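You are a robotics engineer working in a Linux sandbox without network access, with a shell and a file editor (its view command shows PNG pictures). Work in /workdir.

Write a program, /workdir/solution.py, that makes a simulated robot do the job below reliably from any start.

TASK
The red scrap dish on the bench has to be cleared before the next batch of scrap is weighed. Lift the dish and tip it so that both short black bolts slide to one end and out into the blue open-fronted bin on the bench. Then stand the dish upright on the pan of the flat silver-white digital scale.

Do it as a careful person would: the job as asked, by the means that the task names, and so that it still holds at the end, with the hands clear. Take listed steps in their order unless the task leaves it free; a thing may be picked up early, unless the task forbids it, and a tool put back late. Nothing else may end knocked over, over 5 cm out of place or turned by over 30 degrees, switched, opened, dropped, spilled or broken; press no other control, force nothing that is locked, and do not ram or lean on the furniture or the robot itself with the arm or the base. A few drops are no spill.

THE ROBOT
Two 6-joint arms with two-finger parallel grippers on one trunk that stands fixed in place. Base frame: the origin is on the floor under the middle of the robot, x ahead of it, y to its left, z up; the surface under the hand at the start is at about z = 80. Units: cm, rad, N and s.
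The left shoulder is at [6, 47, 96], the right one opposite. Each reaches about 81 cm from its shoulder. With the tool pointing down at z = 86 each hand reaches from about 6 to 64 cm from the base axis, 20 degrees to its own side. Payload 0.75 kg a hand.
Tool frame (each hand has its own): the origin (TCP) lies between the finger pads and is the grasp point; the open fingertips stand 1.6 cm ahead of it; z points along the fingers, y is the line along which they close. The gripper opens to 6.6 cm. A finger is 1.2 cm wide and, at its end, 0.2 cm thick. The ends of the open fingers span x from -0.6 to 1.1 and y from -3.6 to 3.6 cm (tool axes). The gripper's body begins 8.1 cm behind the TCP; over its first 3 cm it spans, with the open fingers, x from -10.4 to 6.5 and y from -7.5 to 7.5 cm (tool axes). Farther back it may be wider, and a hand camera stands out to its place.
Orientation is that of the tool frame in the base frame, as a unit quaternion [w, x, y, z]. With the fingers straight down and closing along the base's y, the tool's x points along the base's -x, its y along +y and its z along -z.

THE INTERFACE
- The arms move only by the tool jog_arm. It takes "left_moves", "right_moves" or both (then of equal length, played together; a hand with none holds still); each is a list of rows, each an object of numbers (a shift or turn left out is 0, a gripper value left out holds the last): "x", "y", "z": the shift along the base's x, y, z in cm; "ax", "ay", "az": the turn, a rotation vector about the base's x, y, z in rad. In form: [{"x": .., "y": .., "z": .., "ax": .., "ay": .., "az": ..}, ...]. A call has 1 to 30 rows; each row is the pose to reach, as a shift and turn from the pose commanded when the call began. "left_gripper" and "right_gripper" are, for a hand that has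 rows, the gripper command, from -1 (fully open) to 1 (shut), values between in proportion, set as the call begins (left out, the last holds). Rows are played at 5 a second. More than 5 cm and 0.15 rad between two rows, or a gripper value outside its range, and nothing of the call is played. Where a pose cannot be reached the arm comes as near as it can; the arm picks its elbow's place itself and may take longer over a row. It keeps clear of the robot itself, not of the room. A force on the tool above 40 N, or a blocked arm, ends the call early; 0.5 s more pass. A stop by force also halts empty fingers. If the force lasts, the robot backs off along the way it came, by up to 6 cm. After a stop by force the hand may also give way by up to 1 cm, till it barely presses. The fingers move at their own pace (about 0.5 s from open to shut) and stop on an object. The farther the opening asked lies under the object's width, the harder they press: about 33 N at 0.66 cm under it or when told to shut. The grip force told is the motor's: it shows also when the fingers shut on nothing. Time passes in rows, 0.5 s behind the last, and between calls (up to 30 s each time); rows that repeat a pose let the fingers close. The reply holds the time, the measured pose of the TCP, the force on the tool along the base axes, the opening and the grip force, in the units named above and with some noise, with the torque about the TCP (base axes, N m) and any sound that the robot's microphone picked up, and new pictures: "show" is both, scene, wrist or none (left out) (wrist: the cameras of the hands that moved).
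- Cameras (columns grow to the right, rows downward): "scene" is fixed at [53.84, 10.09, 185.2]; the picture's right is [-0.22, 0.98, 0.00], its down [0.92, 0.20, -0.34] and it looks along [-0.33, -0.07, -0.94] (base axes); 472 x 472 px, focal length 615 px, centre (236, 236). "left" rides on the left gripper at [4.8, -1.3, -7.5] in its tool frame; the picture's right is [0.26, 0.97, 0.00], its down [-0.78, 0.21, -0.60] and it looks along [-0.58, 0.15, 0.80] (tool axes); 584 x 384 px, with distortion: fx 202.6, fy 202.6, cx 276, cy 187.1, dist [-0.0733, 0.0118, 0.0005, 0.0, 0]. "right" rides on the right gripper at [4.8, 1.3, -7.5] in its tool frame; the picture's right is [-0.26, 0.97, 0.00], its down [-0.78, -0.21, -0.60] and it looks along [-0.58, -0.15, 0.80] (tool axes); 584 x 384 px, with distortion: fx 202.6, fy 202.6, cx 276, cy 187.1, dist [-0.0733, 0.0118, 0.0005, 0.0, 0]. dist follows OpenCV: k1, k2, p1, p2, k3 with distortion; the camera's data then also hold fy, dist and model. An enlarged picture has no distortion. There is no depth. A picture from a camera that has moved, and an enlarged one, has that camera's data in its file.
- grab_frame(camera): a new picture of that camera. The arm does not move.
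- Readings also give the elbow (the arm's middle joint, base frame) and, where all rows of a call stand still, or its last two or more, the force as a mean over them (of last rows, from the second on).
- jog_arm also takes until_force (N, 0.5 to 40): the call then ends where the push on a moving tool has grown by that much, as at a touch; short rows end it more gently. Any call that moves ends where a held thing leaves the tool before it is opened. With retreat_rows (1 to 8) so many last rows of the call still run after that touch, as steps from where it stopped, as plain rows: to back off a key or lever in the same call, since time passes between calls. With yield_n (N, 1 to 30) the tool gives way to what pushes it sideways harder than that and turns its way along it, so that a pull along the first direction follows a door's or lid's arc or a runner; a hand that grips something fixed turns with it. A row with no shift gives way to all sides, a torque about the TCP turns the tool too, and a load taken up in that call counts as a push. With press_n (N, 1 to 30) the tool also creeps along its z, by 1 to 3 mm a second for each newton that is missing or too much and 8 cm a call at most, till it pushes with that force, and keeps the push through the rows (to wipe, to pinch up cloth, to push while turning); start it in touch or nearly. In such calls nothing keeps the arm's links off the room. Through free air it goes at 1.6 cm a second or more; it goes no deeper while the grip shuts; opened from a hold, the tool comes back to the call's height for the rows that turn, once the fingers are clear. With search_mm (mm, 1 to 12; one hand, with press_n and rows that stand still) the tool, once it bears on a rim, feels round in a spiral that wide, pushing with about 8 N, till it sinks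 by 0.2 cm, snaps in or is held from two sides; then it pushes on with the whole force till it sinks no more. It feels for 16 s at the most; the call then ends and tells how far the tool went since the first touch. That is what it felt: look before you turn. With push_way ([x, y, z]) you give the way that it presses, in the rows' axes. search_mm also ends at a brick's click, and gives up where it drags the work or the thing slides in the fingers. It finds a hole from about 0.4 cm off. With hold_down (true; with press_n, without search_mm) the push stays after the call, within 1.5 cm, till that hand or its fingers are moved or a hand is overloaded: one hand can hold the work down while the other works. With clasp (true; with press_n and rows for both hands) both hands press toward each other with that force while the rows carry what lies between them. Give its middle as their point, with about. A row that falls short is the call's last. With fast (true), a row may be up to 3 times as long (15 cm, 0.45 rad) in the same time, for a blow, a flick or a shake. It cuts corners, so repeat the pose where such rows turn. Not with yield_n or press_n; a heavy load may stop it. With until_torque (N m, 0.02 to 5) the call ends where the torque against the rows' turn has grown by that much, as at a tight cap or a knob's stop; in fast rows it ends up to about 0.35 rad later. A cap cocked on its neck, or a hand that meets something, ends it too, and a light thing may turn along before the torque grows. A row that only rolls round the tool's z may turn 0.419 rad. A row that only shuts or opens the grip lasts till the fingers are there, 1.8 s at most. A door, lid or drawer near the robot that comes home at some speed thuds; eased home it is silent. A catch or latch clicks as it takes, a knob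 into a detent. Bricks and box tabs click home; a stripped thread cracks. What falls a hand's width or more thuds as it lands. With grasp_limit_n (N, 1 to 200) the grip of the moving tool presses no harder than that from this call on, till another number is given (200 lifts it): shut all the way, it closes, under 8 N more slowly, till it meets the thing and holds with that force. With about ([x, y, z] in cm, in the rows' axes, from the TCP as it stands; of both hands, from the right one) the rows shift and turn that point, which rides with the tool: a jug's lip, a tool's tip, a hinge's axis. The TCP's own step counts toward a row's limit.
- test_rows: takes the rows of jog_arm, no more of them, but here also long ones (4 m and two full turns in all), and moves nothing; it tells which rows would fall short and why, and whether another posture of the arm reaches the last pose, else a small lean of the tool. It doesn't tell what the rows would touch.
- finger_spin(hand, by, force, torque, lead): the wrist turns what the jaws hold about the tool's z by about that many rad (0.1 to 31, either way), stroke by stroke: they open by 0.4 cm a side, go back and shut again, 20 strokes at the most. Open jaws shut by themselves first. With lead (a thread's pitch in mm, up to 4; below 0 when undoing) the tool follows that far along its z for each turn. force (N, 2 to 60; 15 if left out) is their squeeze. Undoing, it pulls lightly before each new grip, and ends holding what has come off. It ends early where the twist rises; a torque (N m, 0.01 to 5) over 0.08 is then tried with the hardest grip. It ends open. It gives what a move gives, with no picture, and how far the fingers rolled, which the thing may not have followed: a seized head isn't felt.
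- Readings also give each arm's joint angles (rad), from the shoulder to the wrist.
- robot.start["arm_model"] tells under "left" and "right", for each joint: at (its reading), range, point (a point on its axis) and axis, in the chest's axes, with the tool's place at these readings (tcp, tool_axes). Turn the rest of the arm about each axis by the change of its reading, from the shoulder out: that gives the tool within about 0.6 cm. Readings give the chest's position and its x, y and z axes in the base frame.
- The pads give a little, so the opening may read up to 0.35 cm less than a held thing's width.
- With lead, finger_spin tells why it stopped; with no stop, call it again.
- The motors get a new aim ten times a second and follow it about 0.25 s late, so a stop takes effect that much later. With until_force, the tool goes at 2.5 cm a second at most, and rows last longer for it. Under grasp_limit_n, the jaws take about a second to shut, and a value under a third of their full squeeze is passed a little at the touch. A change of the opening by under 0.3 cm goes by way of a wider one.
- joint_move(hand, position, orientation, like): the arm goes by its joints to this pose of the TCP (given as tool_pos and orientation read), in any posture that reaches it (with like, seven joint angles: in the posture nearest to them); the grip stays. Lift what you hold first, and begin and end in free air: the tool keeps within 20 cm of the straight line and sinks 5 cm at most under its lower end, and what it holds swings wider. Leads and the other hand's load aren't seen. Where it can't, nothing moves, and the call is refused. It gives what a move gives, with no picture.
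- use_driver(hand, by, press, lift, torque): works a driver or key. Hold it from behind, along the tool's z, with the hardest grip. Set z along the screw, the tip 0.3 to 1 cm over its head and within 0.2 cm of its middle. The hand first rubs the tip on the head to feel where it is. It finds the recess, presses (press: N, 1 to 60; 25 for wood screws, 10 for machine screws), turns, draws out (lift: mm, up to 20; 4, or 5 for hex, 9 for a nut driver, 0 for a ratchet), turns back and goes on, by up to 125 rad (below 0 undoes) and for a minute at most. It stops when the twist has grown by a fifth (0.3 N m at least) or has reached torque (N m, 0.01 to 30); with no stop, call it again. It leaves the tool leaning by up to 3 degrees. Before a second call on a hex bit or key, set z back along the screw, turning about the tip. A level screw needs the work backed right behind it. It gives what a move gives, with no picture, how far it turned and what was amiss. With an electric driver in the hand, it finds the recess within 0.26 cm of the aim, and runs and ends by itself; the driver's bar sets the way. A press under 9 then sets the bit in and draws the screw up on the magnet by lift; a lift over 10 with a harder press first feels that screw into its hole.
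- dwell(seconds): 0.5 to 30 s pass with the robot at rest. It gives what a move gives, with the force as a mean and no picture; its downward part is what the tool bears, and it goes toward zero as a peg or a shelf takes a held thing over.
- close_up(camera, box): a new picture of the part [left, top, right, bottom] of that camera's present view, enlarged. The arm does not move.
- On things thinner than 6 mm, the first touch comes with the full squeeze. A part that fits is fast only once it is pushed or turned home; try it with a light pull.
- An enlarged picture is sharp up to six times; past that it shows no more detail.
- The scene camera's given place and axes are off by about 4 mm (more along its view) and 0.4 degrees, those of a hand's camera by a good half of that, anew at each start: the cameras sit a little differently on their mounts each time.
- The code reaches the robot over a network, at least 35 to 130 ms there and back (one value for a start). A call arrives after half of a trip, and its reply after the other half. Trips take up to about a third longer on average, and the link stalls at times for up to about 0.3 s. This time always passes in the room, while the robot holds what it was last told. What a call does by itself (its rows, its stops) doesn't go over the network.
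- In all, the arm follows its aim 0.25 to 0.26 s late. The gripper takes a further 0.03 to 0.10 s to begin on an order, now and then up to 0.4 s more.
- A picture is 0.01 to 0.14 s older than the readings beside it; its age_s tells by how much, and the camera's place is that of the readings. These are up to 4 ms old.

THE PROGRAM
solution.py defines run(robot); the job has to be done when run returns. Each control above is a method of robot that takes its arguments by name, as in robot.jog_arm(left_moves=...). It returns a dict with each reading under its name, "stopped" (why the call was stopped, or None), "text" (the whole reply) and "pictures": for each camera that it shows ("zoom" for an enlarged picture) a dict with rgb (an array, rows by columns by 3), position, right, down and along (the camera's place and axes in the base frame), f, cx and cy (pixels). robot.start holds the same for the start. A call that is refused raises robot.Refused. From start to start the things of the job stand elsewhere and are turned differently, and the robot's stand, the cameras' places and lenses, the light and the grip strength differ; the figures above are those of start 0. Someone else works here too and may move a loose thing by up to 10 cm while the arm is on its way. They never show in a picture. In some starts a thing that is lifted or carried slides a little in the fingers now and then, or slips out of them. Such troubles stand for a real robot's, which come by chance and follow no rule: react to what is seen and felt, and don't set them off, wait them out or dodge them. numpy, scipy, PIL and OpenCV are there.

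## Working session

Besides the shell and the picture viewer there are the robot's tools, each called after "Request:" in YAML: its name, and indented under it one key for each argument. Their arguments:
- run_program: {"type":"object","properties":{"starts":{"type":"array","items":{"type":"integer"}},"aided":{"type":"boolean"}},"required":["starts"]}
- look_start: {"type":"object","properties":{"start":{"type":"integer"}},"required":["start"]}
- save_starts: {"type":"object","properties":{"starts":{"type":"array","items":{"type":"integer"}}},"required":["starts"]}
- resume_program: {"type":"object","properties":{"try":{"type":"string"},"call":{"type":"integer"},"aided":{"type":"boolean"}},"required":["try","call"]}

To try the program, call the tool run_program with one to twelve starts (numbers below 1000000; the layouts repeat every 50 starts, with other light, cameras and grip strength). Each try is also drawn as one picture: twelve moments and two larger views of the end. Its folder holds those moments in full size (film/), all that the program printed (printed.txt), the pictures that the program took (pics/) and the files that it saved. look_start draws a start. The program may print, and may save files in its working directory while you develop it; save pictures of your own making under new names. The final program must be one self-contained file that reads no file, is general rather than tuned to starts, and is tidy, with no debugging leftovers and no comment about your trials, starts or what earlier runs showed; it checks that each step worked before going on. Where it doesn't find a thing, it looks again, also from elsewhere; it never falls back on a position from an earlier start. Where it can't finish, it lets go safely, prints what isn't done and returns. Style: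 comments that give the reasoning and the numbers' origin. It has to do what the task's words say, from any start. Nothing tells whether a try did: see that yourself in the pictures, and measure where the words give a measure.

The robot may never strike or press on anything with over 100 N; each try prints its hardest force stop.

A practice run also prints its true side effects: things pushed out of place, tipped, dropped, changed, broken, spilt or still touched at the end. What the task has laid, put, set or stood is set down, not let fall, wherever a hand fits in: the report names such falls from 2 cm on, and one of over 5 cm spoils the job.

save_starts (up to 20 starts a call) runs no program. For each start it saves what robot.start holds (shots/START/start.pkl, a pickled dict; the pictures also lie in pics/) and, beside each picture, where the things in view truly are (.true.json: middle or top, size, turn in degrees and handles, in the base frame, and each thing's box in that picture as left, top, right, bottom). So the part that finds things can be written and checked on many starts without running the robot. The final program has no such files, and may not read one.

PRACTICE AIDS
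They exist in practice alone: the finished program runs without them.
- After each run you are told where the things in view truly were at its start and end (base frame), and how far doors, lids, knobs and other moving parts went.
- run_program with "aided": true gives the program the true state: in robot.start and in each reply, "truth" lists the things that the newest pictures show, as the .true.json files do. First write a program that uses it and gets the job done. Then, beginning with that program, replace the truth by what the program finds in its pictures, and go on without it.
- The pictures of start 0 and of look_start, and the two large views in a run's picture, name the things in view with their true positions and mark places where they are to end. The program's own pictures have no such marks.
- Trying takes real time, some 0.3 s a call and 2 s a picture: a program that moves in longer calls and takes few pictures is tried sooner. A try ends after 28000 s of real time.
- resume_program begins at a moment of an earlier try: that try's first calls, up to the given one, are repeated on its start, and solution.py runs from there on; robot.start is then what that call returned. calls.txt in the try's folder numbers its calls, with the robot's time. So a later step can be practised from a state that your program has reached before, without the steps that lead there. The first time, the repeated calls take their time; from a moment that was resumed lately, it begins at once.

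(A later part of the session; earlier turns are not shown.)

```bash
cd /workdir && cat src/b_vision.py
```

```text
# ---------------------------------------------------------------- seeing

class View:
    """A picture with its camera. `hidden` lists convex point sets that block the view."""

    def __init__(self, picture, hidden=(), slack=0.0):
        self.rgb = cv2.GaussianBlur(picture["rgb"].astype(np.float32), (0, 0), 0.7)
        axes = np.c_[picture["right"], picture["down"], picture["along"]]
        self.T = pose(picture["position"], Rotation.from_matrix(axes).as_matrix())
        self.K = np.array([[picture["f"], 0, picture["cx"]],
                           [0, picture.get("fy", picture["f"]), picture["cy"]], [0, 0, 1.0]])
        self.dist = np.array(picture.get("dist", np.zeros(5)), float)
        self.size = np.array(self.rgb.shape[1::-1])
        self.hidden, self.slack = hidden, slack

    def flatten(self, points):
        """Base-frame points on the ideal image plane at distance 1."""
        seen = (np.asarray(points) - self.T[:3, 3]) @ self.T[:3, :3]
        return seen[..., :2] / np.maximum(seen[..., 2:], 0.3)

    def pixels(self, points):
        flat = self.flatten(points)
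        r2 = np.minimum((flat ** 2).sum(-1, keepdims=True), 5)    # the lens model's range
        flat = flat * (1 + self.dist[0] * r2 + self.dist[1] * r2 ** 2)
        return flat * self.K.diagonal()[:2] + self.K[:2, 2]

    def undistort(self, pixels):
        pixels = np.asarray(pixels, float).reshape(-1, 1, 2)
        return cv2.undistortPointsIter(pixels, self.K, self.dist, None, None, (3, 20, 1e-6))[:, 0]

    def on_plane(self, pixels, z):
        flat = self.undistort(pixels)
        rays = np.c_[flat, np.ones(len(flat))] @ self.T[:3, :3].T
        return self.T[:3, 3] + rays * (z - self.T[2, 3]) / np.minimum(rays[:, 2:], -1e-3)

    def distance(self, point):
        return norm(point - self.T[:3, 3])

    def sample(self, image, points):
        """The image's values where a 2-D array of base-frame points is seen."""
        return cv2.remap(image, self.pixels(points).astype(np.float32), None, cv2.INTER_LINEAR,
                         borderMode=cv2.BORDER_REPLICATE)

    def outside(self, shape, flat):
        """How far image-plane points lie outside a convex shape's outline (below 0 inside)."""
        seen = self.flatten(shape)
        hull = seen[cv2.convexHull(seen.astype(np.float32), returnPoints=False)[:, 0]]
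        edge = np.roll(hull, -1, 0) - hull
        normal = np.c_[edge[:, 1], -edge[:, 0]] / (norm(edge, axis=1, keepdims=True) + 1e-12)
        return (flat @ normal.T - (hull * normal).sum(1)).max(-1)

    def clear(self, pixels):
        """Which pixels lie within the picture and are not covered by the robot."""
        ok = ((pixels > 2) & (pixels < self.size - 3)).all(1)
        flat = self.undistort(pixels)
        for part in self.hidden:
            ok &= self.outside(part, flat) > self.slack
        return ok

    def tint(self, channel):
        """How far one colour stands out over the others; the 15 calms the grain in the dark."""
        own = self.rgb[..., channel]
        return (own - np.delete(self.rgb, channel, -1).max(-1)) / (own + 15)


@dataclass(frozen=True)
class Thing:
    name: str
    shape: np.ndarray
    channel: int
    tint: float       # halfway between the grey bench (under 0.1) and the thing's palest wall
    area: tuple       # least and most cm^2 that it covers, seen from above


RED_DISH = Thing("dish", DISH, 0, 0.24, (22, 140))
BLUE_BIN = Thing("bin", BIN, 2, 0.20, (70, 400))


def patches(view, thing):
    """Outlines (in pixels) of the patches of the thing's colour, largest first."""
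    mask = (view.tint(thing.channel) > thing.tint).astype(np.uint8)
    mask = cv2.morphologyEx(mask, cv2.MORPH_OPEN, np.ones((2, 2), np.uint8))
    found = cv2.findContours(mask, cv2.RETR_EXTERNAL, cv2.CHAIN_APPROX_NONE)[0]
    found = sorted((c for c in found if len(c) > 30), key=cv2.contourArea, reverse=True)
    return [c[:, 0].astype(float) for c in found[:8]]


def fit_outline(view, thing, outline, guess, spread):
    """The pose near `guess` whose silhouette fits the outline, and the share of it that does.

    `spread` tells how far the guess may be off: in x and y, in z, in tilt and in yaw.
    """
    step = np.roll(outline, -3, 0) - np.roll(outline, 3, 0)
    outward = np.c_[-step[:, 1], step[:, 0]] / (norm(step, axis=1, keepdims=True) + 1e-9)
    edge = (outline + 0.4 * outward)[::max(1, len(outline) // 200)]    # contours run inside
    flat, true_edge = view.undistort(edge), view.clear(edge)
    if true_edge.sum() < 20:
        return guess, 0.0
    distance = view.distance(guess[:3, 3])
    grain = max(0.05, 0.7 * distance / view.K[0, 0])
    spread = np.array(spread)[[0, 0, 1, 2, 2, 3]]

    def moved(change):
        return pose(guess[:3, 3] + change[:3], turn(change[3:]) @ guess[:3, :3])

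    def gaps(change):
        return view.outside(apply(moved(change), thing.shape), flat) * distance

    def misfit(change, scale):
        # Whatever covers the thing draws its outline inward, never outward: so points far
        # inside are forgiven and points outside are not.
        gap = gaps(change) / scale
        cost = np.where(gap > 0, 2 * np.sqrt(1 + gap ** 2) - 2, np.log1p(gap ** 2) * true_edge)
        return np.r_[np.sign(gap) * np.sqrt(cost), 2 * change / spread]

    change = np.zeros(6)
    for scale in (6 * grain, grain):
        change = least_squares(misfit, change, x_scale=[1, 1, 1, 0.2, 0.2, 0.2],
                               args=(scale,), max_nfev=25, ftol=1e-4).x
    gap = gaps(change)
    counted = true_edge | (gap > 3 * grain)
    return moved(change), float(np.mean(np.abs(gap[counted]) < 3 * grain))


STANDING = (5.0, 0.1, 0.3 * DEG, 0.5)     # level on its support, place and yaw open
HAND_EYE = (4.0, 4.0, 0.15, 0.3)          # what a hand camera's read pose may be off


def find_standing(view, thing, support=BENCH, spread=STANDING):
    """Search a whole picture for a thing that stands level; gives its pose and the fit's share."""
    best, best_share = None, 0.0
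    height = thing.shape[:, 2].max()
    for outline in patches(view, thing):
        ground = view.on_plane(outline, support + height / 2)[:, :2].astype(np.float32)
        (x, y), sides, angle = cv2.minAreaRect(ground)
        if not thing.area[0] < sides[0] * sides[1] < thing.area[1]:
            continue
        for quarter in range(4 if thing is BLUE_BIN else 2):
            guess = level(x, y, support, (angle + 90 * quarter) * DEG)
            T, share = fit_outline(view, thing, outline, guess, spread)
            if share > best_share:
                best, best_share = T, share
    return best, best_share


def track(view, thing, guess, spread):
    """Fit a thing that should be near `guess`; gives its pose and the fit's share."""
    shape = apply(guess, thing.shape)
    distance = view.distance(guess[:3, 3])
    for outline in patches(view, thing):
        if np.median(view.outside(shape, view.undistort(outline[::5]))) * distance < 3:
            return fit_outline(view, thing, outline, guess, spread)
    return guess, 0.0


class ScaleFinder:
    """The scale has the bench's own grey, so it is known by its edge and its dark button."""

    def __init__(self, view):
        self.view = view
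        self.grey = np.log(view.rgb.mean(-1) + 10)
        # Edge points with their normals, 16 to a side, short of the rounded corners.
        run, points, normals = np.linspace(-1, 1, 16)[:, None], [], []
        half = np.array(SCALE_SIZE) / 2
        for out, along in ((X, Y), (-X, Y), (Y, X), (-Y, X)):
            points.append(out * half + run * along * (half - SCALE_CORNER) + Z * SCALE_SIZE[2])
            normals.append(np.tile(out, (16, 1)))
        self.points, self.normals = np.vstack(points), np.vstack(normals)

    def contrast(self, T, inward):
        """For each edge point, the range of log brightness over these distances inward."""
        points = self.points - np.asarray(inward)[:, None, None] * self.normals
        return np.ptp(self.view.sample(self.grey, apply(T, points)), axis=0)

    def button(self, T):
        """How much darker the button's place is than its surround (0 to 1)."""
        angle = np.linspace(0, 2 * np.pi, 12, endpoint=False)
        circle = np.c_[np.cos(angle), np.sin(angle), 0 * angle]
        disc, surround = self.view.sample(
            self.grey, apply(T, BUTTON + np.array([0.65 * circle, 1.6 * circle])))
        return float(np.clip((np.median(surround) - np.median(disc)) / 0.4, 0, 1))

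    def refine(self, T):
        """The best pose near T and its score: 0.8 to 1 for the scale, up to 0.67 for others."""
        visible = self.view.clear(self.view.pixels(apply(T, np.vstack([self.points, BUTTON]))))
        edge_visible, button_visible = visible[:-1], visible[-1]
        if min(edge_visible[:32].sum(), edge_visible[32:].sum()) < 8:
            return T, 0.0

        def score(state, reach):
            # A line all round (the bench's grain makes 0.03), none just inside, and the button.
            T = level(state[0], state[1], BENCH, state[2] / 10)
            line = np.minimum(self.contrast(T, np.linspace(-reach, reach, 5)) / 0.12, 1)
            clutter = np.minimum(self.contrast(T, (0.8, 1.3)) / 0.25, 1)
            button = self.button(T) if button_visible else 0.7
            return (line - clutter)[edge_visible].mean() + 0.3 * (button - 1)

        state = np.array([T[0, 3], T[1, 3], yaw_of(T) * 10])    # a 10 cm lever evens the steps
        for reach in (0.6, 0.35):
            state = minimize(lambda s: -score(s, reach), state, method="Nelder-Mead",
                             options={"initial_simplex": state + reach * np.eye(4, 3, -1),
                                      "xatol": 0.03, "fatol": 0.003}).x
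        return level(state[0], state[1], BENCH, state[2] / 10), score(state, reach)

    def search(self):
        """The best pose and its score, from a plan view of all that is within reach."""
        cell, margin = 0.4, 36    # the margin, in cells, holds the scale's half diagonal
        xs, ys = np.arange(5, 80, cell), np.arange(-75, 75, cell)
        ground = corners(xs, ys, (BENCH + SCALE_SIZE[2],)).reshape(len(xs), len(ys), 3)
        slope = np.dstack(np.gradient(self.view.sample(self.grey, ground)))
        visible = self.view.clear(self.view.pixels(ground.reshape(-1, 3))).reshape(len(xs), -1)
        busy = np.minimum(norm(slope, axis=-1) / 0.06, 1) * visible
        inside = corners(np.linspace(-7, 7, 6), np.linspace(-5, 7, 6), (0,))

        def mean_at(image, offsets):
            rows, columns = np.array(image.shape) - 2 * margin
            cells = np.round(offsets[:, :2] / cell).astype(int) + margin
            return sum(image[i:i + rows, j:j + columns] for i, j in cells) / len(cells)

        tried = []
        for yaw in np.arange(0, 180, 3) * DEG:
            axes = turn(Z * yaw)
            lead = np.abs(slope @ axes[:2, 0]) - np.abs(slope @ axes[:2, 1])
            match = -mean_at(busy, inside @ axes.T)
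            for sign, points in ((1, self.points[:32]), (-1, self.points[32:])):
                line = cv2.dilate(np.clip(sign * lead / 0.04, 0, 1), np.ones((3, 3), np.uint8))
                match = match + mean_at(np.where(visible, line, 0.4), points @ axes.T) / 2
            peaks = (match == cv2.dilate(match, np.ones((7, 7), np.uint8))) & (match > 0.3)
            tried += [(match[i, j], xs[i + margin], ys[j + margin], yaw)
                      for i, j in np.argwhere(peaks)]
        picked = []
        for _, x, y, yaw in sorted(tried, reverse=True):
            if len(picked) < 6 and all(np.hypot(x - a, y - b) > 1.5 for a, b, _ in picked):
                picked.append((x, y, yaw))
        found = [self.refine(level(x, y, BENCH, yaw + flip))
                 for x, y, yaw in picked for flip in (0, np.pi)]
        return max(found, key=lambda entry: entry[1], default=(None, 0.0))


def within(view, *shapes):
    """Mask of the uncovered pixels that lie inside the outlines of all these convex shapes."""
    mask = np.ones(view.rgb.shape[:2], bool)
    for shape in shapes:
        hull = cv2.convexHull(np.round(view.pixels(shape)).astype(np.int32))
        mask &= cv2.fillConvexPoly(np.zeros(mask.shape, np.uint8), hull, 1) > 0
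    if mask.any():
        mask[mask] = view.clear(np.argwhere(mask)[:, ::-1])
    return mask


def disc(diameter):
    size = max(3, int(diameter) | 1)
    return cv2.getStructuringElement(cv2.MORPH_ELLIPSE, (size, size))


def bolts_in(view, mask, middle):
    """Places of the bolts that a mask shows near the point `middle`, and at its height.

    A bolt covers 2.5 to 3.2 cm^2 whichever way it lies; a patch of over 4.2 is two bolts.
    """
    per_cm = view.K[0, 0] / ((middle - view.T[:3, 3]) @ view.T[:3, 2])
    mask = cv2.morphologyEx(mask.astype(np.uint8), cv2.MORPH_CLOSE, disc(0.3 * per_cm))
    mask = cv2.morphologyEx(mask, cv2.MORPH_OPEN, disc(0.5 * per_cm))
    _, _, stats, centres = cv2.connectedComponentsWithStats(mask)
    places = []
    for area, centre in zip(stats[1:, cv2.CC_STAT_AREA] / per_cm ** 2, centres[1:]):
        if 0.6 < area < 9:
            places += [view.on_plane(centre, middle[2])[0]] * (2 if area > 4.2 else 1)
    return places


def bolts_in_dish(view, dish):
    """Within the rim, all that is not red is a bolt."""
    mask = within(view, apply(dish, ring(4.7, 3.7, 0.8, 3.0))) & (view.tint(0) < 0.14)
    return bolts_in(view, mask, apply(dish, Z * 1.6))


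def bolts_in_bin(view, bin_pose):
    """The glossy floor has grey parts, so a bolt is what is much darker than its surround."""
    middle = apply(bin_pose, Z * 1.2)
    per_cm = view.K[0, 0] / view.distance(middle)
    blue = view.rgb[..., 2] + 10
    size = int(3 * per_cm) | 1
    surround = cv2.morphologyEx(blue, cv2.MORPH_CLOSE, np.ones((size, size), np.uint8))
    floor = apply(bin_pose, corners((-5.3, 5.3), (-6.2, 8.0), (0.3, 1.5)))
    mask = within(view, floor) & (blue < 0.68 * surround) & (view.tint(2) < 0.3)
    return bolts_in(view, mask, middle)
```

```bash
cd /workdir && cat src/c_arm.py src/d_plan.py
```

```text
# ---------------------------------------------------------------- moving

FULL_OPENING = 6.6
WALL_OPENING = 2.4    # 1 cm of play on each side of the wall, and room beside the bolts


def spin(axis, angles):
    """Rotation matrices about one axis for an array of angles."""
    return Rotation.from_rotvec(np.outer(angles, axis)).as_matrix()


class Arm:
    """One arm: its kinematics, its readings and its moves.

    The joints have friction, so the tool rests up to 0.5 cm above its aim after going down
    and 1.7 cm below it after going up. Rows count from the aim, which is therefore tracked.
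    """

    def __init__(self, robot, side):
        self.robot, self.side, self.reading = robot, side, robot.start
        model = robot.start["arm_model"][side]
        _, self.shoulder, _, elbow, _, wrist, _ = (np.array(model["point"])
                                                   + robot.start["chest position"])
        self.upper, self.fore = norm(elbow - self.shoulder), norm(wrist - elbow)
        self.hand = norm(np.subtract(model["tcp"], model["point"][5]))
        # The upper arm is cranked: it leans this much more than its joint reads.
        lean_axis = np.array(model["axis"][1])
        self.crank = np.arctan2(np.cross(Z, elbow - self.shoulder) @ lean_axis,
                                (elbow - self.shoulder)[2]) - model["at"][1]
        self.sense = np.sign(model["axis"][0][2])    # the arms' yaw and roll joints are mirrored
        self.limits = np.delete(model["range"], 2, axis=0)    # the third joint is a dummy
        self.aim = self.tool
        # At rest the hand hangs over the robot's own stand, out of the scene camera's way.
        self.rest = pose((17, 24 * np.sign(self.shoulder[1]), 112), turn(Y * np.pi))

    @property
    def tool(self):
        quaternion = np.roll(self.reading[self.side + "_orientation"], -1)
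        return pose(self.reading[self.side + "_tool_pos"],
                    Rotation.from_quat(quaternion).as_matrix())

    @property
    def opening(self):
        return self.reading[self.side + "_gripper_width"]

    @property
    def holding(self):
        """Shut on the dish's wall the jaws read about 0.2 cm, on nothing 0.01."""
        return 0.07 < self.opening < 1.9 and self.reading[self.side + "_gripper_force"] > 5

    def forward(self, joints):
        """Tool poses for rows of joint angles."""
        yaw, lift, bend, roll, pitch, twist = np.asarray(joints).T
        base = spin(Z, self.sense * yaw)
        forearm = base @ spin(Y, lift + bend)
        axes = forearm @ spin(Z, self.sense * roll) @ spin(Y, pitch) @ spin(Z, self.sense * twist)
        places = (self.shoulder + self.upper * (base @ spin(Y, lift + self.crank))[:, :, 2]
                  + self.fore * forearm[:, :, 2] + self.hand * axes[:, :, 2])
        return [pose(*entry) for entry in zip(places, axes)]

    def inverse(self, poses):
        """Joint angles (elbow up, wrist bent down) and the reach to spare, for tool poses."""
        poses = np.asarray(poses)
        wrist = poses[:, :3, 3] - self.hand * poses[:, :3, 2] - self.shoulder
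        span = norm(wrist, axis=1)

        def angle_at(near, far):
            return np.arccos(np.clip((near ** 2 + span ** 2 - far ** 2) / (2 * near * span), -1, 1))

        yaw = np.arctan2(wrist[:, 1], wrist[:, 0])
        slant = np.arccos(wrist[:, 2] / span)
        lift = slant - angle_at(self.upper, self.fore) - self.crank
        forearm = slant + angle_at(self.fore, self.upper)
        M = (spin(Z, yaw) @ spin(Y, forearm)).transpose(0, 2, 1) @ poses[:, :3, :3]
        joints = np.c_[self.sense * yaw, lift, forearm - lift,
                       self.sense * np.arctan2(M[:, 1, 2], M[:, 0, 2]),
                       np.arccos(np.clip(M[:, 2, 2], -1, 1)),
                       self.sense * np.arctan2(M[:, 2, 1], -M[:, 2, 0])]
        return joints, self.upper + self.fore - span

    def leeway(self, path):
        """How far (rad) a path stays from joint limits, full stretch and a straight wrist."""
        joints, spare = self.inverse(path)
        if len(path) > 1 and np.abs(np.diff(joints, axis=0)).max() > 0.7:
            return -1.0    # a joint would have to jump
        return min((joints - self.limits[:, 0]).min(), (self.limits[:, 1] - joints).min(),
                   joints[:, 4].min() - 0.2, spare.min() / 15)

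    def swing(self, start, end):
        """A path on which all joints turn evenly; good for an empty hand in free air."""
        a, b = self.inverse([start, end])[0]
        count = 2 + int(np.abs(b - a).max() / 0.08)
        return self.forward(np.linspace(a, b, count)[1:-1].reshape(-1, 6)) + [end] \
            if count > 2 else [end]

    def parts(self):
        """The arm's convex parts in the base frame, fingers first."""
        tool = self.tool
        wrist, elbow = apply(tool, -Z * self.hand), np.array(self.reading[self.side + "_elbow"])
        cube = corners((-4, 4), (-4, 4), (-4, 4))
        return ([apply(tool, part) for part in hand_parts(self.opening)]
                + [np.vstack([cube + elbow, cube + other]) for other in (wrist, self.shoulder)])

    def follow(self, path, pace=3.0, turn_pace=0.12, opening=None):
        """Move the aim through the poses, by at most `pace` cm and `turn_pace` rad a row."""
        path = [self.aim] + list(path)
        costs = [max(1e-6, *np.divide(apart(a, b), (pace, turn_pace)))
                 for a, b in zip(path, path[1:])]
        marks = np.r_[0, np.cumsum(costs)]
        stations = np.linspace(0, marks[-1], int(np.ceil(marks[-1])) + 1)[1:]
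        rows = [blend(path[min(int(at), len(costs) - 1)], path[min(int(at) + 1, len(costs))], at % 1)
                for at in np.interp(stations, marks, np.arange(len(path)))]
        for first in range(0, len(rows), 30):
            self.jog(rows[first:first + 30], opening)
        if apart(self.tool, self.aim)[0] > 4:
            self.aim = self.tool
            raise Setback(f"the {self.side} hand did not get where it was sent")

    def jog(self, poses, opening=None):
        moves = [dict(zip(("x", "y", "z", "ax", "ay", "az"),
                          map(float, np.r_[T[:3, 3] - self.aim[:3, 3],
                                           rotvec(T[:3, :3] @ self.aim[:3, :3].T)])))
                 for T in poses]
        order = {self.side + "_moves": moves}
        if opening is not None:
            order[self.side + "_gripper"] = 1 - 2 * opening / FULL_OPENING
        try:
            self.reading = self.robot.jog_arm(**order)
        except self.robot.Refused as refusal:
            raise Setback(f"a move was refused: {refusal}") from refusal
        self.aim = poses[-1]
        if self.reading["stopped"]:
            self.aim = self.tool
            raise Setback(f"the {self.side} arm stopped: {self.reading['stopped']}")

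    def grip(self, opening):
        """Set the jaws; five rows cover their 0.5 s of travel and a late start."""
        self.jog([self.aim] * 5, opening)

    def nudge(self, target, **paces):
        """Shift the aim by what the measured pose lacks, so that friction's offset is kept."""
        tool = self.tool
        self.follow([pose(self.aim[:3, 3] + target[:3, 3] - tool[:3, 3],
                          target[:3, :3] @ tool[:3, :3].T @ self.aim[:3, :3])], **paces)


# ---------------------------------------------------------------- planning

MARGIN = 1.3          # least gap to anything: the readings are off by about 1 cm
CARRY_MARGIN = 3.0    # the same plus the 1.7 cm by which a rising arm lags
HOVER = 3.3           # over the grasp: the fingertips are then 1.2 cm above the rim
STAGE = 8.0           # over the grasp: the hand's camera has the whole dish in view
LAST_LOOK = 70 * DEG  # the end wall still holds the bolts safely
FULL_TIP = 125 * DEG  # 90 degrees bring the end wall level, and steel slides off it at 20 more


def hand_points():
    """Points along all edges of the hand, and how much of the margin each may use up."""
    points, allowance = [], []
    for index, part in enumerate(hand_parts(WALL_OPENING)):
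        pairs = np.array([(a, b) for i, a in enumerate(part) for b in part[:i]])
        shares = np.linspace(0, 1, 7)[:, None, None]
        dense = (pairs[:, 0] * shares + pairs[:, 1] * (1 - shares)).reshape(-1, 3)
        dense = np.vstack([part, dense[np.unique(np.round(dense / 2), axis=0,
                                                 return_index=True)[1]]])
        points.append(dense)
        # The fingertips are guided by the hand's camera, so they may come 1 cm nearer.
        allowance.append(np.full(len(dense), 1.0 if index in (0, 2) else 0.0))
    return np.vstack(points), np.concatenate(allowance)


HAND_POINTS, HAND_ALLOWANCE = hand_points()
DISH_POINTS = np.vstack([ring(5, 4, 1.1, 0), ring(5, 4, 1.1, 3),
                         corners((-2.5, 0, 2.5), (-4, 0, 4), (0, 3)), corners((-5, 5), (0,), (0, 3))])


@dataclass
class World:
    """What was last seen. `back` is the x at which the working strip of the bench ends."""
    dish: np.ndarray = None
    bin: np.ndarray = None
    scale: np.ndarray = None
    back: float = None

    def gaps(self, points, support=True):
        """Distance of points from the bin and the surroundings and, if asked, what lies below."""
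        x, y, z = np.moveaxis(points, -1, 0)
        gaps = [box_gap(points, self.bin, BIN_SIZE),
                np.maximum(x - 22, z - 84),                                  # the robot's stand
                np.maximum(np.hypot(x - 6, np.abs(y) - 47) - 11, z - 101),   # the arms' bases
                # Behind the strip stand fixtures as high as the bin, and then tall tools.
                np.maximum(self.back + 4 - x, z - 88), self.back + 11 - x]
        if support:
            gaps += [z - BENCH, box_gap(points, self.scale, SCALE_SIZE)]
        return np.min(gaps, axis=0)

    def hand_gap(self, path):
        return (self.gaps(swept(path, HAND_POINTS)) + HAND_ALLOWANCE).min()

    def dish_gap(self, path, support=True):
        return self.gaps(swept(path, DISH_POINTS), support).min()


def swept(path, points):
    path = np.asarray(path)
    return points @ path[:, :3, :3].transpose(0, 2, 1) + path[:, None, :3, 3]


def pinch(end, side, along, lean):
    """The tool's pose in the dish's frame for a pinch on a long wall.

    The fingers lean toward the pouring end (`end` is its sign on the dish's x), with the
    camera on that side. The lean is taken off the angle that the wrist must turn through
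    to tip the dish, and it lengthens the reach. The fingertips stay 0.5 cm off the floor.
    """
    z = X * end * np.sin(lean) - Z * np.cos(lean)
    x = X * end * np.cos(lean) + Z * np.sin(lean)
    return pose((end * along, side * (DISH_SIZE[1] - DISH_WALL) / 2, DISH_FLOOR + 2.2),
                np.c_[x, np.cross(z, x), z])


def pouring_end(grasp):
    """The end of the dish on the camera's side of the hand."""
    return 1 if grasp[0, 0] > 0 else -1


def can_hold(world, arm, dish, grasp):
    """Whether the arm can go straight down to this grasp and up again."""
    path = [raised(dish @ grasp, height) for height in (STAGE, HOVER, 0)]
    return arm.leeway(path) > 0.1 and world.hand_gap(path) > MARGIN


def grasps(world, arm, dish, bolts=()):
    """The pinches that the arm can take, best first."""
    bolts = apply(inv(dish), np.reshape(bolts, (-1, 3)))
    found = []
    for end, side, along, lean in product((1, -1), (1, -1), (-1.5, 0.0, 1.5), (30, 20, 10, 0)):
        grasp = pinch(end, side, along, lean * DEG)
        if can_hold(world, arm, dish, grasp):
            # The inner finger needs a patch of 3.2 x 2.2 cm along the wall, free of bolts.
            crowding = max((min(2.5 - abs(x - grasp[0, 3]), 3.1 - abs(y - grasp[1, 3]))
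                            for x, y, _ in bolts), default=0.0)
            ease = min(arm.leeway([dish @ grasp]), 0.3)
            found.append((3 * max(crowding, 0) + 0.3 * along - 0.05 * lean - 2 * ease, grasp))
    return [grasp for _, grasp in sorted(found, key=lambda entry: entry[0])]


def carry_path(world, arm, grasp, start, end):
    """Tool poses that take the level dish from pose to pose as low as is safe, or None."""
    turning = wrap(yaw_of(end) - yaw_of(start))
    turns = [turning] + ([turning - np.sign(turning) * 2 * np.pi] if abs(turning) > 1 else [])
    shares = np.linspace(0, 1, 31)
    lowest = BENCH + CARRY_MARGIN + 0.1
    # The turn may come late or early, and the way may bow toward the arm's shoulder:
    # either keeps the wrist within reach while it swings round the dish.
    for bow, height, whole_turn, (begin, finish) in product(
            (0, 6, 12), (lowest, lowest + SCALE_SIZE[2], lowest + BIN_SIZE[2]), turns,
            ((0, 1), (0.4, 1), (0, 0.6))):
        height = max(height, end[2, 3])
        places = start[:2, 3] + np.outer(shares, end[:2, 3] - start[:2, 3])
        inward = arm.shoulder[:2] - places
        places += bow * np.sin(np.pi * shares)[:, None] * inward / norm(inward, axis=1)[:, None]
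        yaws = yaw_of(start) + whole_turn * np.clip((shares - begin) / (finish - begin), 0, 1)
        across = [level(*place, height, yaw) for place, yaw in zip(places, yaws)]
        path = [T @ grasp for T in across + [end]]
        if (arm.leeway(path) > 0.06 and world.hand_gap(path) > MARGIN
                and world.dish_gap(across[2:-2]) > CARRY_MARGIN):
            return path
    return None


def tipping_path(world, grasp, heading, lip_height, angles):
    """Dish poses that tip it about its lip, which stays over one spot in the bin."""
    end = pouring_end(grasp)
    # The spot lies 1.8 cm behind the middle, away from the low front; the bolts leave the
    # lip with a little speed and land about 1 cm beyond it.
    lip = apply(world.bin, Y * 1.8) - turn(Z * heading) @ X
    poses = []
    for angle in angles:
        # Until the dish is on end its bottom edge hangs under the lip, and the arm lags.
        lip[2] = lip_height + max(np.cos(angle), 0) * (DISH_SIZE[2] + CARRY_MARGIN - MARGIN)
        axes = turn(Z * heading) @ turn(Y * angle) @ turn(Z * (0 if end > 0 else np.pi))
        poses.append(pose(lip - axes @ (end * DISH_SIZE[0] / 2, 0, DISH_SIZE[2]), axes))
    return poses


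@dataclass
class Pour:
    way_there: list    # tool poses
    tipping: list      # tool poses at TIP_ANGLES


TIP_ANGLES = np.linspace(0, FULL_TIP, 26)


def plan_pour(world, arm, grasp, start):
    """The heading that lets the lip stay lowest with room for the wrist, or None."""
    options = []
    for heading in np.arange(0, 360, 10) * DEG:
        for extra in (0.3, 1.0, 2.0, 3.5, 5.0, 7.0):
            dishes = tipping_path(world, grasp, heading, BENCH + BIN_SIZE[2] + MARGIN + extra,
                                  TIP_ANGLES)
            path = [T @ grasp for T in dishes]
            leeway = arm.leeway(path)
            if leeway < -0.3:
                break
            gap = world.hand_gap(path[::-5]) if leeway > 0.08 else 0.0
            if gap > MARGIN + 0.3:
                options.append((extra - 0.7 * min(gap, 4) - 6 * min(leeway, 0.3), dishes[0], path))
    for _, first, path in sorted(options, key=lambda entry: entry[0])[:40]:
        way_there = carry_path(world, arm, grasp, start, first)
        if way_there:
            return Pour(way_there, path)
    return None
```

```bash
cd /workdir && cat dev/util.py dev/t6.py dev/t9.py dev/mont.py; cat dev/lib0.py dev/lib1.py dev/exp1.py; ls runs/005_start0 runs/005_start0/pics | head -80
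```

```text
import json,cv2,numpy as np,pickle,glob,os
np.set_printoptions(precision=2,suppress=True,linewidth=160)
def load(path):
    p=json.load(open(path[:-4]+'.json'))
    p={k:(np.array(v) if isinstance(v,list) else v) for k,v in p.items()}
    p['rgb']=cv2.imread(path)[...,::-1].copy()
    return p
def start(i): return pickle.load(open(f'/workdir/shots/{i}/start.pkl','rb'))
def truth(i):
    t={}
    for c in ['scene','left','right']:
        for th in json.load(open(f'/workdir/shots/{i}/pics/000_{c}.true.json'))['things']: t[th['name']]=th
    return t
import sys,time;sys.path.insert(0,'dev')
from util import *
exec(open('src/a_base.py').read()+open('src/b_vision.py').read())
def err(T,t,sym=360):
    if T is None: return None
    e=(np.degrees(yaw_of(T))-t['yaw']+sym/2)%sym-sym/2
    return np.r_[T[:2,3]-t['centre'][:2],e].round(1)
for f in sorted(glob.glob('runs/007_*/data.pkl')):
    d=pickle.load(open(f,'rb'));t=d['truth'];v=View(d['scene']);t0=time.time()
    s=f[9:16]
    for th,n,sym in((RED_DISH,'scrap dish',180),(BLUE_BIN,'reject bin',360)):
        T,sh=find_standing(v,th);T2,sh2=find_standing(View(d[n]),th)
        s+=f' {err(T,t[n],sym)} {sh:.2f} {err(T2,t[n],sym)} {sh2:.2f} |'
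    t1=time.time()
    c=ScaleFinder(v).search();T2,s2=ScaleFinder(View(d['digital scale'])).refine(c[0][0],(.4,.2))
    print(s,err(c[0][0],t['digital scale']),[round(float(x[1]),2) for x in c],err(T2,t['digital scale']),round(s2,2),round(t1-t0,1),round(time.time()-t1,1))
for i in range(20):
    v=View(start(i)['pictures']['scene']);t=truth(i);s=str(i)
    for th,n,sym in((RED_DISH,'scrap dish',180),(BLUE_BIN,'reject bin',360)):
        T,sh=find_standing(v,th);s+=f' {err(T,t[n],sym)} {sh:.2f} |'
    c=ScaleFinder(v).search()
    print(s,err(c[0][0],t['digital scale']) if c else None,[round(float(x[1]),2) for x in c])
import sys,time;sys.path.insert(0,'dev')
from util import *
exec(''.join(open(f'src/{n}.py').read() for n in ('a_base','b_vision','c_arm','d_plan')))
class Rb: pass
print(len(HAND_POINTS))
for i in range(20):
    rb=Rb();rb.start=start(i);t=truth(i);L,R=Arm(rb,'left'),Arm(rb,'right')
    if i==0:
        for a in (L,R):
            q=a.inverse([a.tool])[0];print(q,rb.start[a.side+'_joint angles'],apart(a.forward(q)[0],a.tool),a.crank)
    g=lambda n:level(*t[n]['centre'][:2],80,t[n]['yaw']*DEG)
    w=World(g('scrap dish'),g('reject bin'),g('digital scale'),t['digital scale']['centre'][0]+11)
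    t0=time.time();gs=grasps(w,L,w.dish,apply(w.dish,[[1.5,0,1.6],[-1.5,0,1.6]]));t1=time.time()
    for k,G in enumerate(gs):
        p=plan_pour(w,L,G,w.dish)
        if p: break
    else: print(i,'none',len(gs));continue
    D=p.tipping[0]@inv(G);e=pouring_end(G)
    print(i,len(gs),k,G[:3,3],'lean',round(np.degrees(np.arccos(-G[2,2]))),'psi',round(np.degrees(yaw_of(D))+(0 if e>0 else 180)),'lip',apply(p.tipping[-1]@inv(G),[5*e,0,3])[2].round(1),'lee %.2f %.2f gap %.1f'%(L.leeway(p.tipping),L.leeway(p.way_there),w.hand_gap(p.tipping)),'R',len(grasps(w,R,w.dish)),'t %.1f %.1f'%(t1-t0,time.time()-t1))
import sys,cv2,numpy as np
def mont(files,cols,out,scale=1.0,labels=None):
    ims=[cv2.imread(f) if isinstance(f,str) else f for f in files]
    h=max(i.shape[0] for i in ims);w=max(i.shape[1] for i in ims)
    rows=(len(ims)+cols-1)//cols
    M=np.zeros((rows*h,cols*w,3),np.uint8)
    for k,i in enumerate(ims):
        i=i.copy()
        if labels: cv2.putText(i,str(labels[k]),(5,22),0,0.7,(0,255,255),2)
        M[k//cols*h:k//cols*h+i.shape[0],k%cols*w:k%cols*w+i.shape[1]]=i
    if scale!=1: M=cv2.resize(M,None,fx=scale,fy=scale,interpolation=cv2.INTER_AREA if scale<1 else cv2.INTER_CUBIC)
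    cv2.imwrite(out,M)
if __name__=='__main__':
    mont(sys.argv[4:],int(sys.argv[2]),sys.argv[1],float(sys.argv[3]),[f.split('/')[-1][:-4] for f in sys.argv[4:]])
import cv2
import numpy as np
from scipy.optimize import least_squares
from scipy.spatial.transform import Rotation

X, Y, Z = np.eye(3)
def turn(vector):
    return Rotation.from_rotvec(np.asarray(vector, float)).as_matrix()
def rotvec(matrix):
    return Rotation.from_matrix(matrix).as_rotvec()
def pose(position=(0, 0, 0), axes=np.eye(3)):
    T = np.eye(4); T[:3, :3], T[:3, 3] = axes, position
    return T
def apply(T, points):
    return np.asarray(points) @ T[:3, :3].T + T[:3, 3]
inv = np.linalg.inv

class View:
    def __init__(self, picture):
        self.rgb = picture['rgb']
        self.T = pose(picture['position'], Rotation.from_matrix(np.c_[picture['right'], picture['down'], picture['along']]).as_matrix())
        self.K = np.array([[picture['f'], 0, picture['cx']], [0, picture.get('fy', picture['f']), picture['cy']], [0, 0, 1.]])
        self.dist = np.array(picture.get('dist', np.zeros(5)), float)
    def pixels(self, points):
        c = apply(inv(self.T), points)
        n = c[..., :2] / np.maximum(c[..., 2:], 0.5)
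        r2 = np.minimum((n ** 2).sum(-1, keepdims=True), 5)
        n = n * (1 + self.dist[0] * r2 + self.dist[1] * r2 ** 2)
        return n * self.K.diagonal()[:2] + self.K[:2, 2]
    def flat(self, pixels):
        return cv2.undistortPointsIter(np.asarray(pixels, float).reshape(-1, 1, 2), self.K, self.dist, None, None, (3, 20, 1e-6)).reshape(-1, 2)
    def on_plane(self, pixels, z):
        n = self.flat(pixels)
        d = np.c_[n, np.ones(len(n))] @ self.T[:3, :3].T
        return self.T[:3, 3] + d * ((z - self.T[2, 3]) / d[:, 2:])

def rounded(hx, hy, r, z, n=5):
    a = np.concatenate([np.linspace(0, np.pi / 2, n) + k * np.pi / 2 for k in range(4)])
    sx, sy = np.repeat([1, -1, -1, 1], n), np.repeat([1, 1, -1, -1], n)
    return np.c_[sx * (hx - r) + r * np.cos(a), sy * (hy - r) + r * np.sin(a), np.full(4 * n, z)]
def dish_shape(inset=0.02, zb=0.5, zt=2.9, r=1.1):
    return np.vstack([rounded(5, 4, r, zt), rounded(4.88, 3.88, r - .12, 3.0), rounded(5 - inset, 4 - inset, r - inset, zb)])
DISH = dish_shape()

def redness(rgb):
    a = cv2.GaussianBlur(rgb.astype('f'), (0, 0), 0.8)
    return (a[..., 0] - a[..., 1:].max(-1)) / (a[..., 0] + 15)

def outline(view, mask):
    c = max(cv2.findContours(mask.astype('uint8'), cv2.RETR_EXTERNAL, cv2.CHAIN_APPROX_NONE)[0], key=cv2.contourArea)[:, 0]
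    h, w = mask.shape
    t = np.roll(c, -4, 0) - np.roll(c, 4, 0)
    nrm = np.c_[-t[:, 1], t[:, 0]] / (np.linalg.norm(t, axis=1, keepdims=True) + 1e-9)
    o = np.round(c + 4 * nrm).astype(int)
    ok = (o[:, 0] >= 0) & (o[:, 0] < w) & (o[:, 1] >= 0) & (o[:, 1] < h)
    o = np.clip(o, 0, [w - 1, h - 1])
    g = view.rgb.max(-1)
    ok &= g[o[:, 1], o[:, 0]] > 55
    s = max(1, len(c) // 240)
    return (c + 0.5 * nrm)[::s], ok[::s]

def hull_gap(view, shape, T, n):
    c = apply(inv(view.T) @ T, shape)
    p = c[:, :2] / np.maximum(c[:, 2:], 0.5)
    h = p[cv2.convexHull(p.astype('f'), returnPoints=False)[:, 0]]
    e = np.roll(h, -1, 0) - h
    nr = np.c_[e[:, 1], -e[:, 0]] / (np.linalg.norm(e, axis=1, keepdims=True) + 1e-12)
    return (n @ nr.T - (h * nr).sum(1)).max(1) * np.linalg.norm(T[:3, 3] - view.T[:3, 3])

def fit(view, shape, T0, n, ok, prior):
    def at(v): return pose(T0[:3, 3] + v[:3], turn(v[3:]) @ T0[:3, :3])
    def res(v):
        g = hull_gap(view, shape, at(v), n)
        g = np.where(ok, g, np.maximum(g, 0)) / 0.05
        g = np.sign(g) * np.sqrt(2 * (np.sqrt(1 + g * g) - 1))
        return np.r_[g, v / prior]
    r = least_squares(res, np.zeros(6), x_scale=[1, 1, 1, .2, .2, .2], diff_step=None, max_nfev=40)
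    T = at(r.x)
    return T, np.abs(hull_gap(view, shape, T, n)[ok])

def wrap(a):
    return (a + np.pi) % (2 * np.pi) - np.pi

class Kin:
    def __init__(self, start, side):
        m = start['arm_model'][side]
        p = np.array(m['point']) + start['chest position']
        self.shoulder = p[1]
        self.upper = np.linalg.norm(p[3] - p[1]); self.fore = np.linalg.norm(p[5] - p[3])
        self.hand = np.linalg.norm(np.array(m['tcp']) - m['point'][5])
        self.bend = np.arctan2(np.linalg.norm((p[3] - p[1])[:2]) * np.sign(m['at'][1] + 0.196), (p[3] - p[1])[2]) - m['at'][1]
        self.s = np.sign(m['axis'][0][2])
        self.range = np.array(m['range'])[[0, 1, 3, 4, 5, 6]]
    def solve(self, T, near):
        w = T[:3, 3] - self.hand * T[:3, 2] - self.shoulder
        d = np.linalg.norm(w)
        if not 8 < d < self.upper + self.fore - 0.05: return None
        az = np.arctan2(w[1], w[0])
        lift = np.arctan2(np.hypot(w[0], w[1]), w[2])
        a = np.arccos((self.upper ** 2 + d * d - self.fore ** 2) / (2 * self.upper * d))
        b = np.arccos((self.fore ** 2 + d * d - self.upper ** 2) / (2 * self.fore * d))
        q2 = lift - a - self.bend; q4 = lift + b - q2
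        M = (turn(Z * az) @ turn(Y * (lift + b))).T @ T[:3, :3]
        q6 = np.arccos(np.clip(M[2, 2], -1, 1)); q5 = np.arctan2(M[1, 2], M[0, 2]); q7 = np.arctan2(M[2, 1], -M[2, 0])
        c = [np.array([self.s * az, q2, q4, self.s * q5, q6, self.s * q7]),
             np.array([self.s * az, q2, q4, wrap(self.s * q5 + np.pi), -q6, wrap(self.s * q7 + np.pi)])]
        return min(c, key=lambda q: np.abs(wrap(q - near)).sum())
    def margin(self, q):
        return np.minimum(q - self.range[:, 0], self.range[:, 1] - q).min()

def between(A, B, step=2.5, angle=0.1):
    d = B[:3, 3] - A[:3, 3]; r = rotvec(B[:3, :3] @ A[:3, :3].T)
    n = max(1, int(np.ceil(max(np.linalg.norm(d) / step, np.linalg.norm(r) / angle))))
    return [pose(A[:3, 3] + d * k / n, turn(r * k / n) @ A[:3, :3]) for k in range(1, n + 1)]

class Arm:
    def __init__(self, robot, side):
        self.robot, self.side = robot, side
        self.kin = Kin(robot.start, side)
        self.r = robot.start
    @property
    def T(self):
        return pose(self.r[self.side + '_tool_pos'], Rotation.from_quat(self.r[self.side + '_orientation'], scalar_first=True).as_matrix())
    @property
    def q(self):
        return np.array(self.r[self.side + '_joint angles'])[[0, 1, 3, 4, 5, 6]]
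    def follow(self, path, grip=None, show=None, **kw):
        base = self.T
        for i in range(0, len(path), 30):
            rows = [dict(zip(('x', 'y', 'z', 'ax', 'ay', 'az'), map(float, np.r_[T[:3, 3] - base[:3, 3], rotvec(T[:3, :3] @ base[:3, :3].T)]))) for T in path[i:i + 30]]
            a = {self.side + '_moves': rows, **kw}
            if grip is not None: a[self.side + '_gripper'] = float(1 - grip / 3.3)
            if show and i + 30 >= len(path): a['show'] = show
            self.r = self.robot.jog_arm(**a)
            if self.r['stopped']:
                print('STOP', self.r['stopped']); break
            base = path[min(i + 30, len(path)) - 1]
        return self.r
    def go(self, T, step=2.5, **kw):
        return self.follow(between(self.T, T, step), **kw)

def grasp_in_dish(end, side, along, lean, flip=False, h=2.6):
    u = X * end
    z = -Z * np.cos(lean) + u * np.sin(lean); x = (u * np.cos(lean) + Z * np.sin(lean)) * (-1 if flip else 1)
    return pose(u * along + Y * side * 3.85 + Z * h, np.c_[x, np.cross(z, x), z])

def tipped(end, lip, psi, phi):
    R = turn(Z * psi) @ turn(Y * phi) @ turn(Z * (0 if end > 0 else np.pi))
    return pose(lip - R @ [5 * end, 0, 3], R)

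def things(r, name):
    return [t for t in r['truth'] if t['name'] == name]
def tell(r, tag):
    print(tag, r.get('left_tool_pos'), r.get('left_contact_force'), r.get('left_gripper_width'), r.get('left_gripper_force'), r.get('left_joint angles'), [l for l in r['text'].split('\n') if 'sound' in l or 'hear' in l])
    print('     ', [(t['centre'], t['yaw'], t['tilt']) for n in ('scrap dish', 'short reject bolt') for t in things(r, n)])
def see_dish(view, T0):
    px, ok = outline(view, redness(view.rgb) > 0.22)
    T, e = fit(view, DISH, T0, view.flat(px), ok, np.array([5, 5, 5, .2, .2, .2]))
    return T, e.mean(), ok.mean()
def zoom(robot, v, P, half):
    u, w = v.pixels(np.array(P)); h = half * v.K[0, 0] / np.linalg.norm(P - v.T[:3, 3])
    return robot.close_up(camera='scene', box=[int(max(0, u - h)), int(max(0, w - h)), int(min(471, u + h)), int(min(471, w + h))])
def run(robot):
    np.set_printoptions(precision=2, suppress=True, linewidth=160)
    s = robot.start
    sc = View(s['pictures']['scene'])
    L, R = Arm(robot, 'left'), Arm(robot, 'right')
    d = things(s, 'scrap dish')[0]; b = np.array(things(s, 'reject bin')[0]['centre'])
    D = pose(np.array(d['centre']) - [0, 0, 1.5], turn(Z * np.radians(d['yaw'])))
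    R.go(pose([28, -35, 112], R.T[:3, :3]), step=4)
    G = grasp_in_dish(1, -1, -2, np.radians(20))
    L.go(pose([0, 0, 8]) @ D @ G, grip=2.6, show='wrist')
    for up in (3, 3, 0):
        v = View(L.r['pictures']['left'])
        Ds, e, ok = see_dish(v, D)
        print('seen', Ds[:3, 3], np.degrees(rotvec(Ds[:3, :3] @ D[:3, :3].T)), e, ok, 'tool in dish', (inv(Ds) @ L.T)[:3, 3])
        L.go(pose([0, 0, up]) @ Ds @ G, step=1.5, show='wrist')
    v = View(L.r['pictures']['left'])
    Ds, e, ok = see_dish(v, D)
    print('tool in dish', (inv(Ds) @ L.T)[:3, 3], G[:3, 3], np.degrees(rotvec((inv(Ds) @ L.T @ inv(G))[:3, :3])))
    L.follow([L.T] * 4, grip=0, show='both'); tell(L.r, 'shut')
    Tg = L.T
    L.go(pose([0, 0, 10]) @ L.T, step=1.5, show='both'); tell(L.r, 'lifted')
    Ds, e, ok = see_dish(View(L.r['pictures']['left']), L.T @ inv(G))
    print('tool in dish', (inv(Ds) @ L.T)[:3, 3], G[:3, 3], np.degrees(rotvec((inv(Ds) @ L.T @ inv(G))[:3, :3])), e, ok)
    psi = np.radians(95)
    lip = np.r_[b[:2] - 1.5 * np.array([np.cos(psi), np.sin(psi)]), 93]
    A = L.T; B = tipped(1, lip, psi, 0) @ G
    mid = tipped(1, np.r_[(A[:2, 3] + B[:2, 3]) / 2 - [7, 0], 93], np.radians(-175), 0) @ G
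    L.follow(between(A, mid) + between(mid, B), show='both'); tell(L.r, 'over')
    path = [B]
    for phi in (30, 60, 80, 90, 100, 105, 110, 115, 120, 125, 130):
        lip[2] = 90 + 3 * max(0, np.cos(np.radians(phi)))
        T = tipped(1, lip, psi, np.radians(phi)) @ G
        path.append(T)
        L.go(T, show='both'); tell(L.r, phi)
        if phi in (90, 120): zoom(robot, sc, b + [0, 5, 5], 18)
    back = []
    for a, c in zip(path[::-1], path[-2::-1]): back += between(a, c)
    L.follow(back + between(B, mid) + between(mid, A), show='both'); tell(L.r, 'back')
    L.go(pose([0, 0, 1]) @ Tg, step=1.5, show='both'); tell(L.r, 'low')
    for i in range(6):
        L.go(pose([0, 0, -0.4]) @ L.T, show='wrist'); tell(L.r, 'down')
    L.follow([L.T] * 3, grip=2.6, show='wrist'); tell(L.r, 'open')
    L.go(pose([0, 0, 15]) @ L.T, show='both'); tell(L.r, 'end')
    zoom(robot, sc, b, 11)
runs/005_start0:
calls.txt
film
film.png
pics
printed.txt
solution.py

runs/005_start0/pics:
000_left.json
000_left.png
000_right.json
000_right.png
000_scene.json
000_scene.png
002_left.json
002_left.png
004_left.json
004_left.png
005_left.json
005_left.png
006_left.json
006_left.png
007_left.json
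007_left.png
007_scene.json
007_scene.png
008_left.json
008_left.png
008_scene.json
008_scene.png
011_left.json
011_left.png
011_scene.json
011_scene.png
012_left.json
012_left.png
012_scene.json
012_scene.png
013_left.json
013_left.png
013_scene.json
013_scene.png
014_left.json
014_left.png
014_scene.json
014_scene.png
015_left.json
015_left.png
015_scene.json
015_scene.png
016_zoom.json
016_zoom.png
017_left.json
017_left.png
017_scene.json
017_scene.png
018_left.json
018_left.png
018_scene.json
018_scene.png
019_left.json
019_left.png
019_scene.json
019_scene.png
020_left.json
020_left.png
020_scene.json
020_scene.png
021_left.json
021_left.png
021_scene.json
021_scene.png
022_zoom.json
022_zoom.png
023_left.json
023_left.png
023_scene.json
023_scene.png
024_left.json
```

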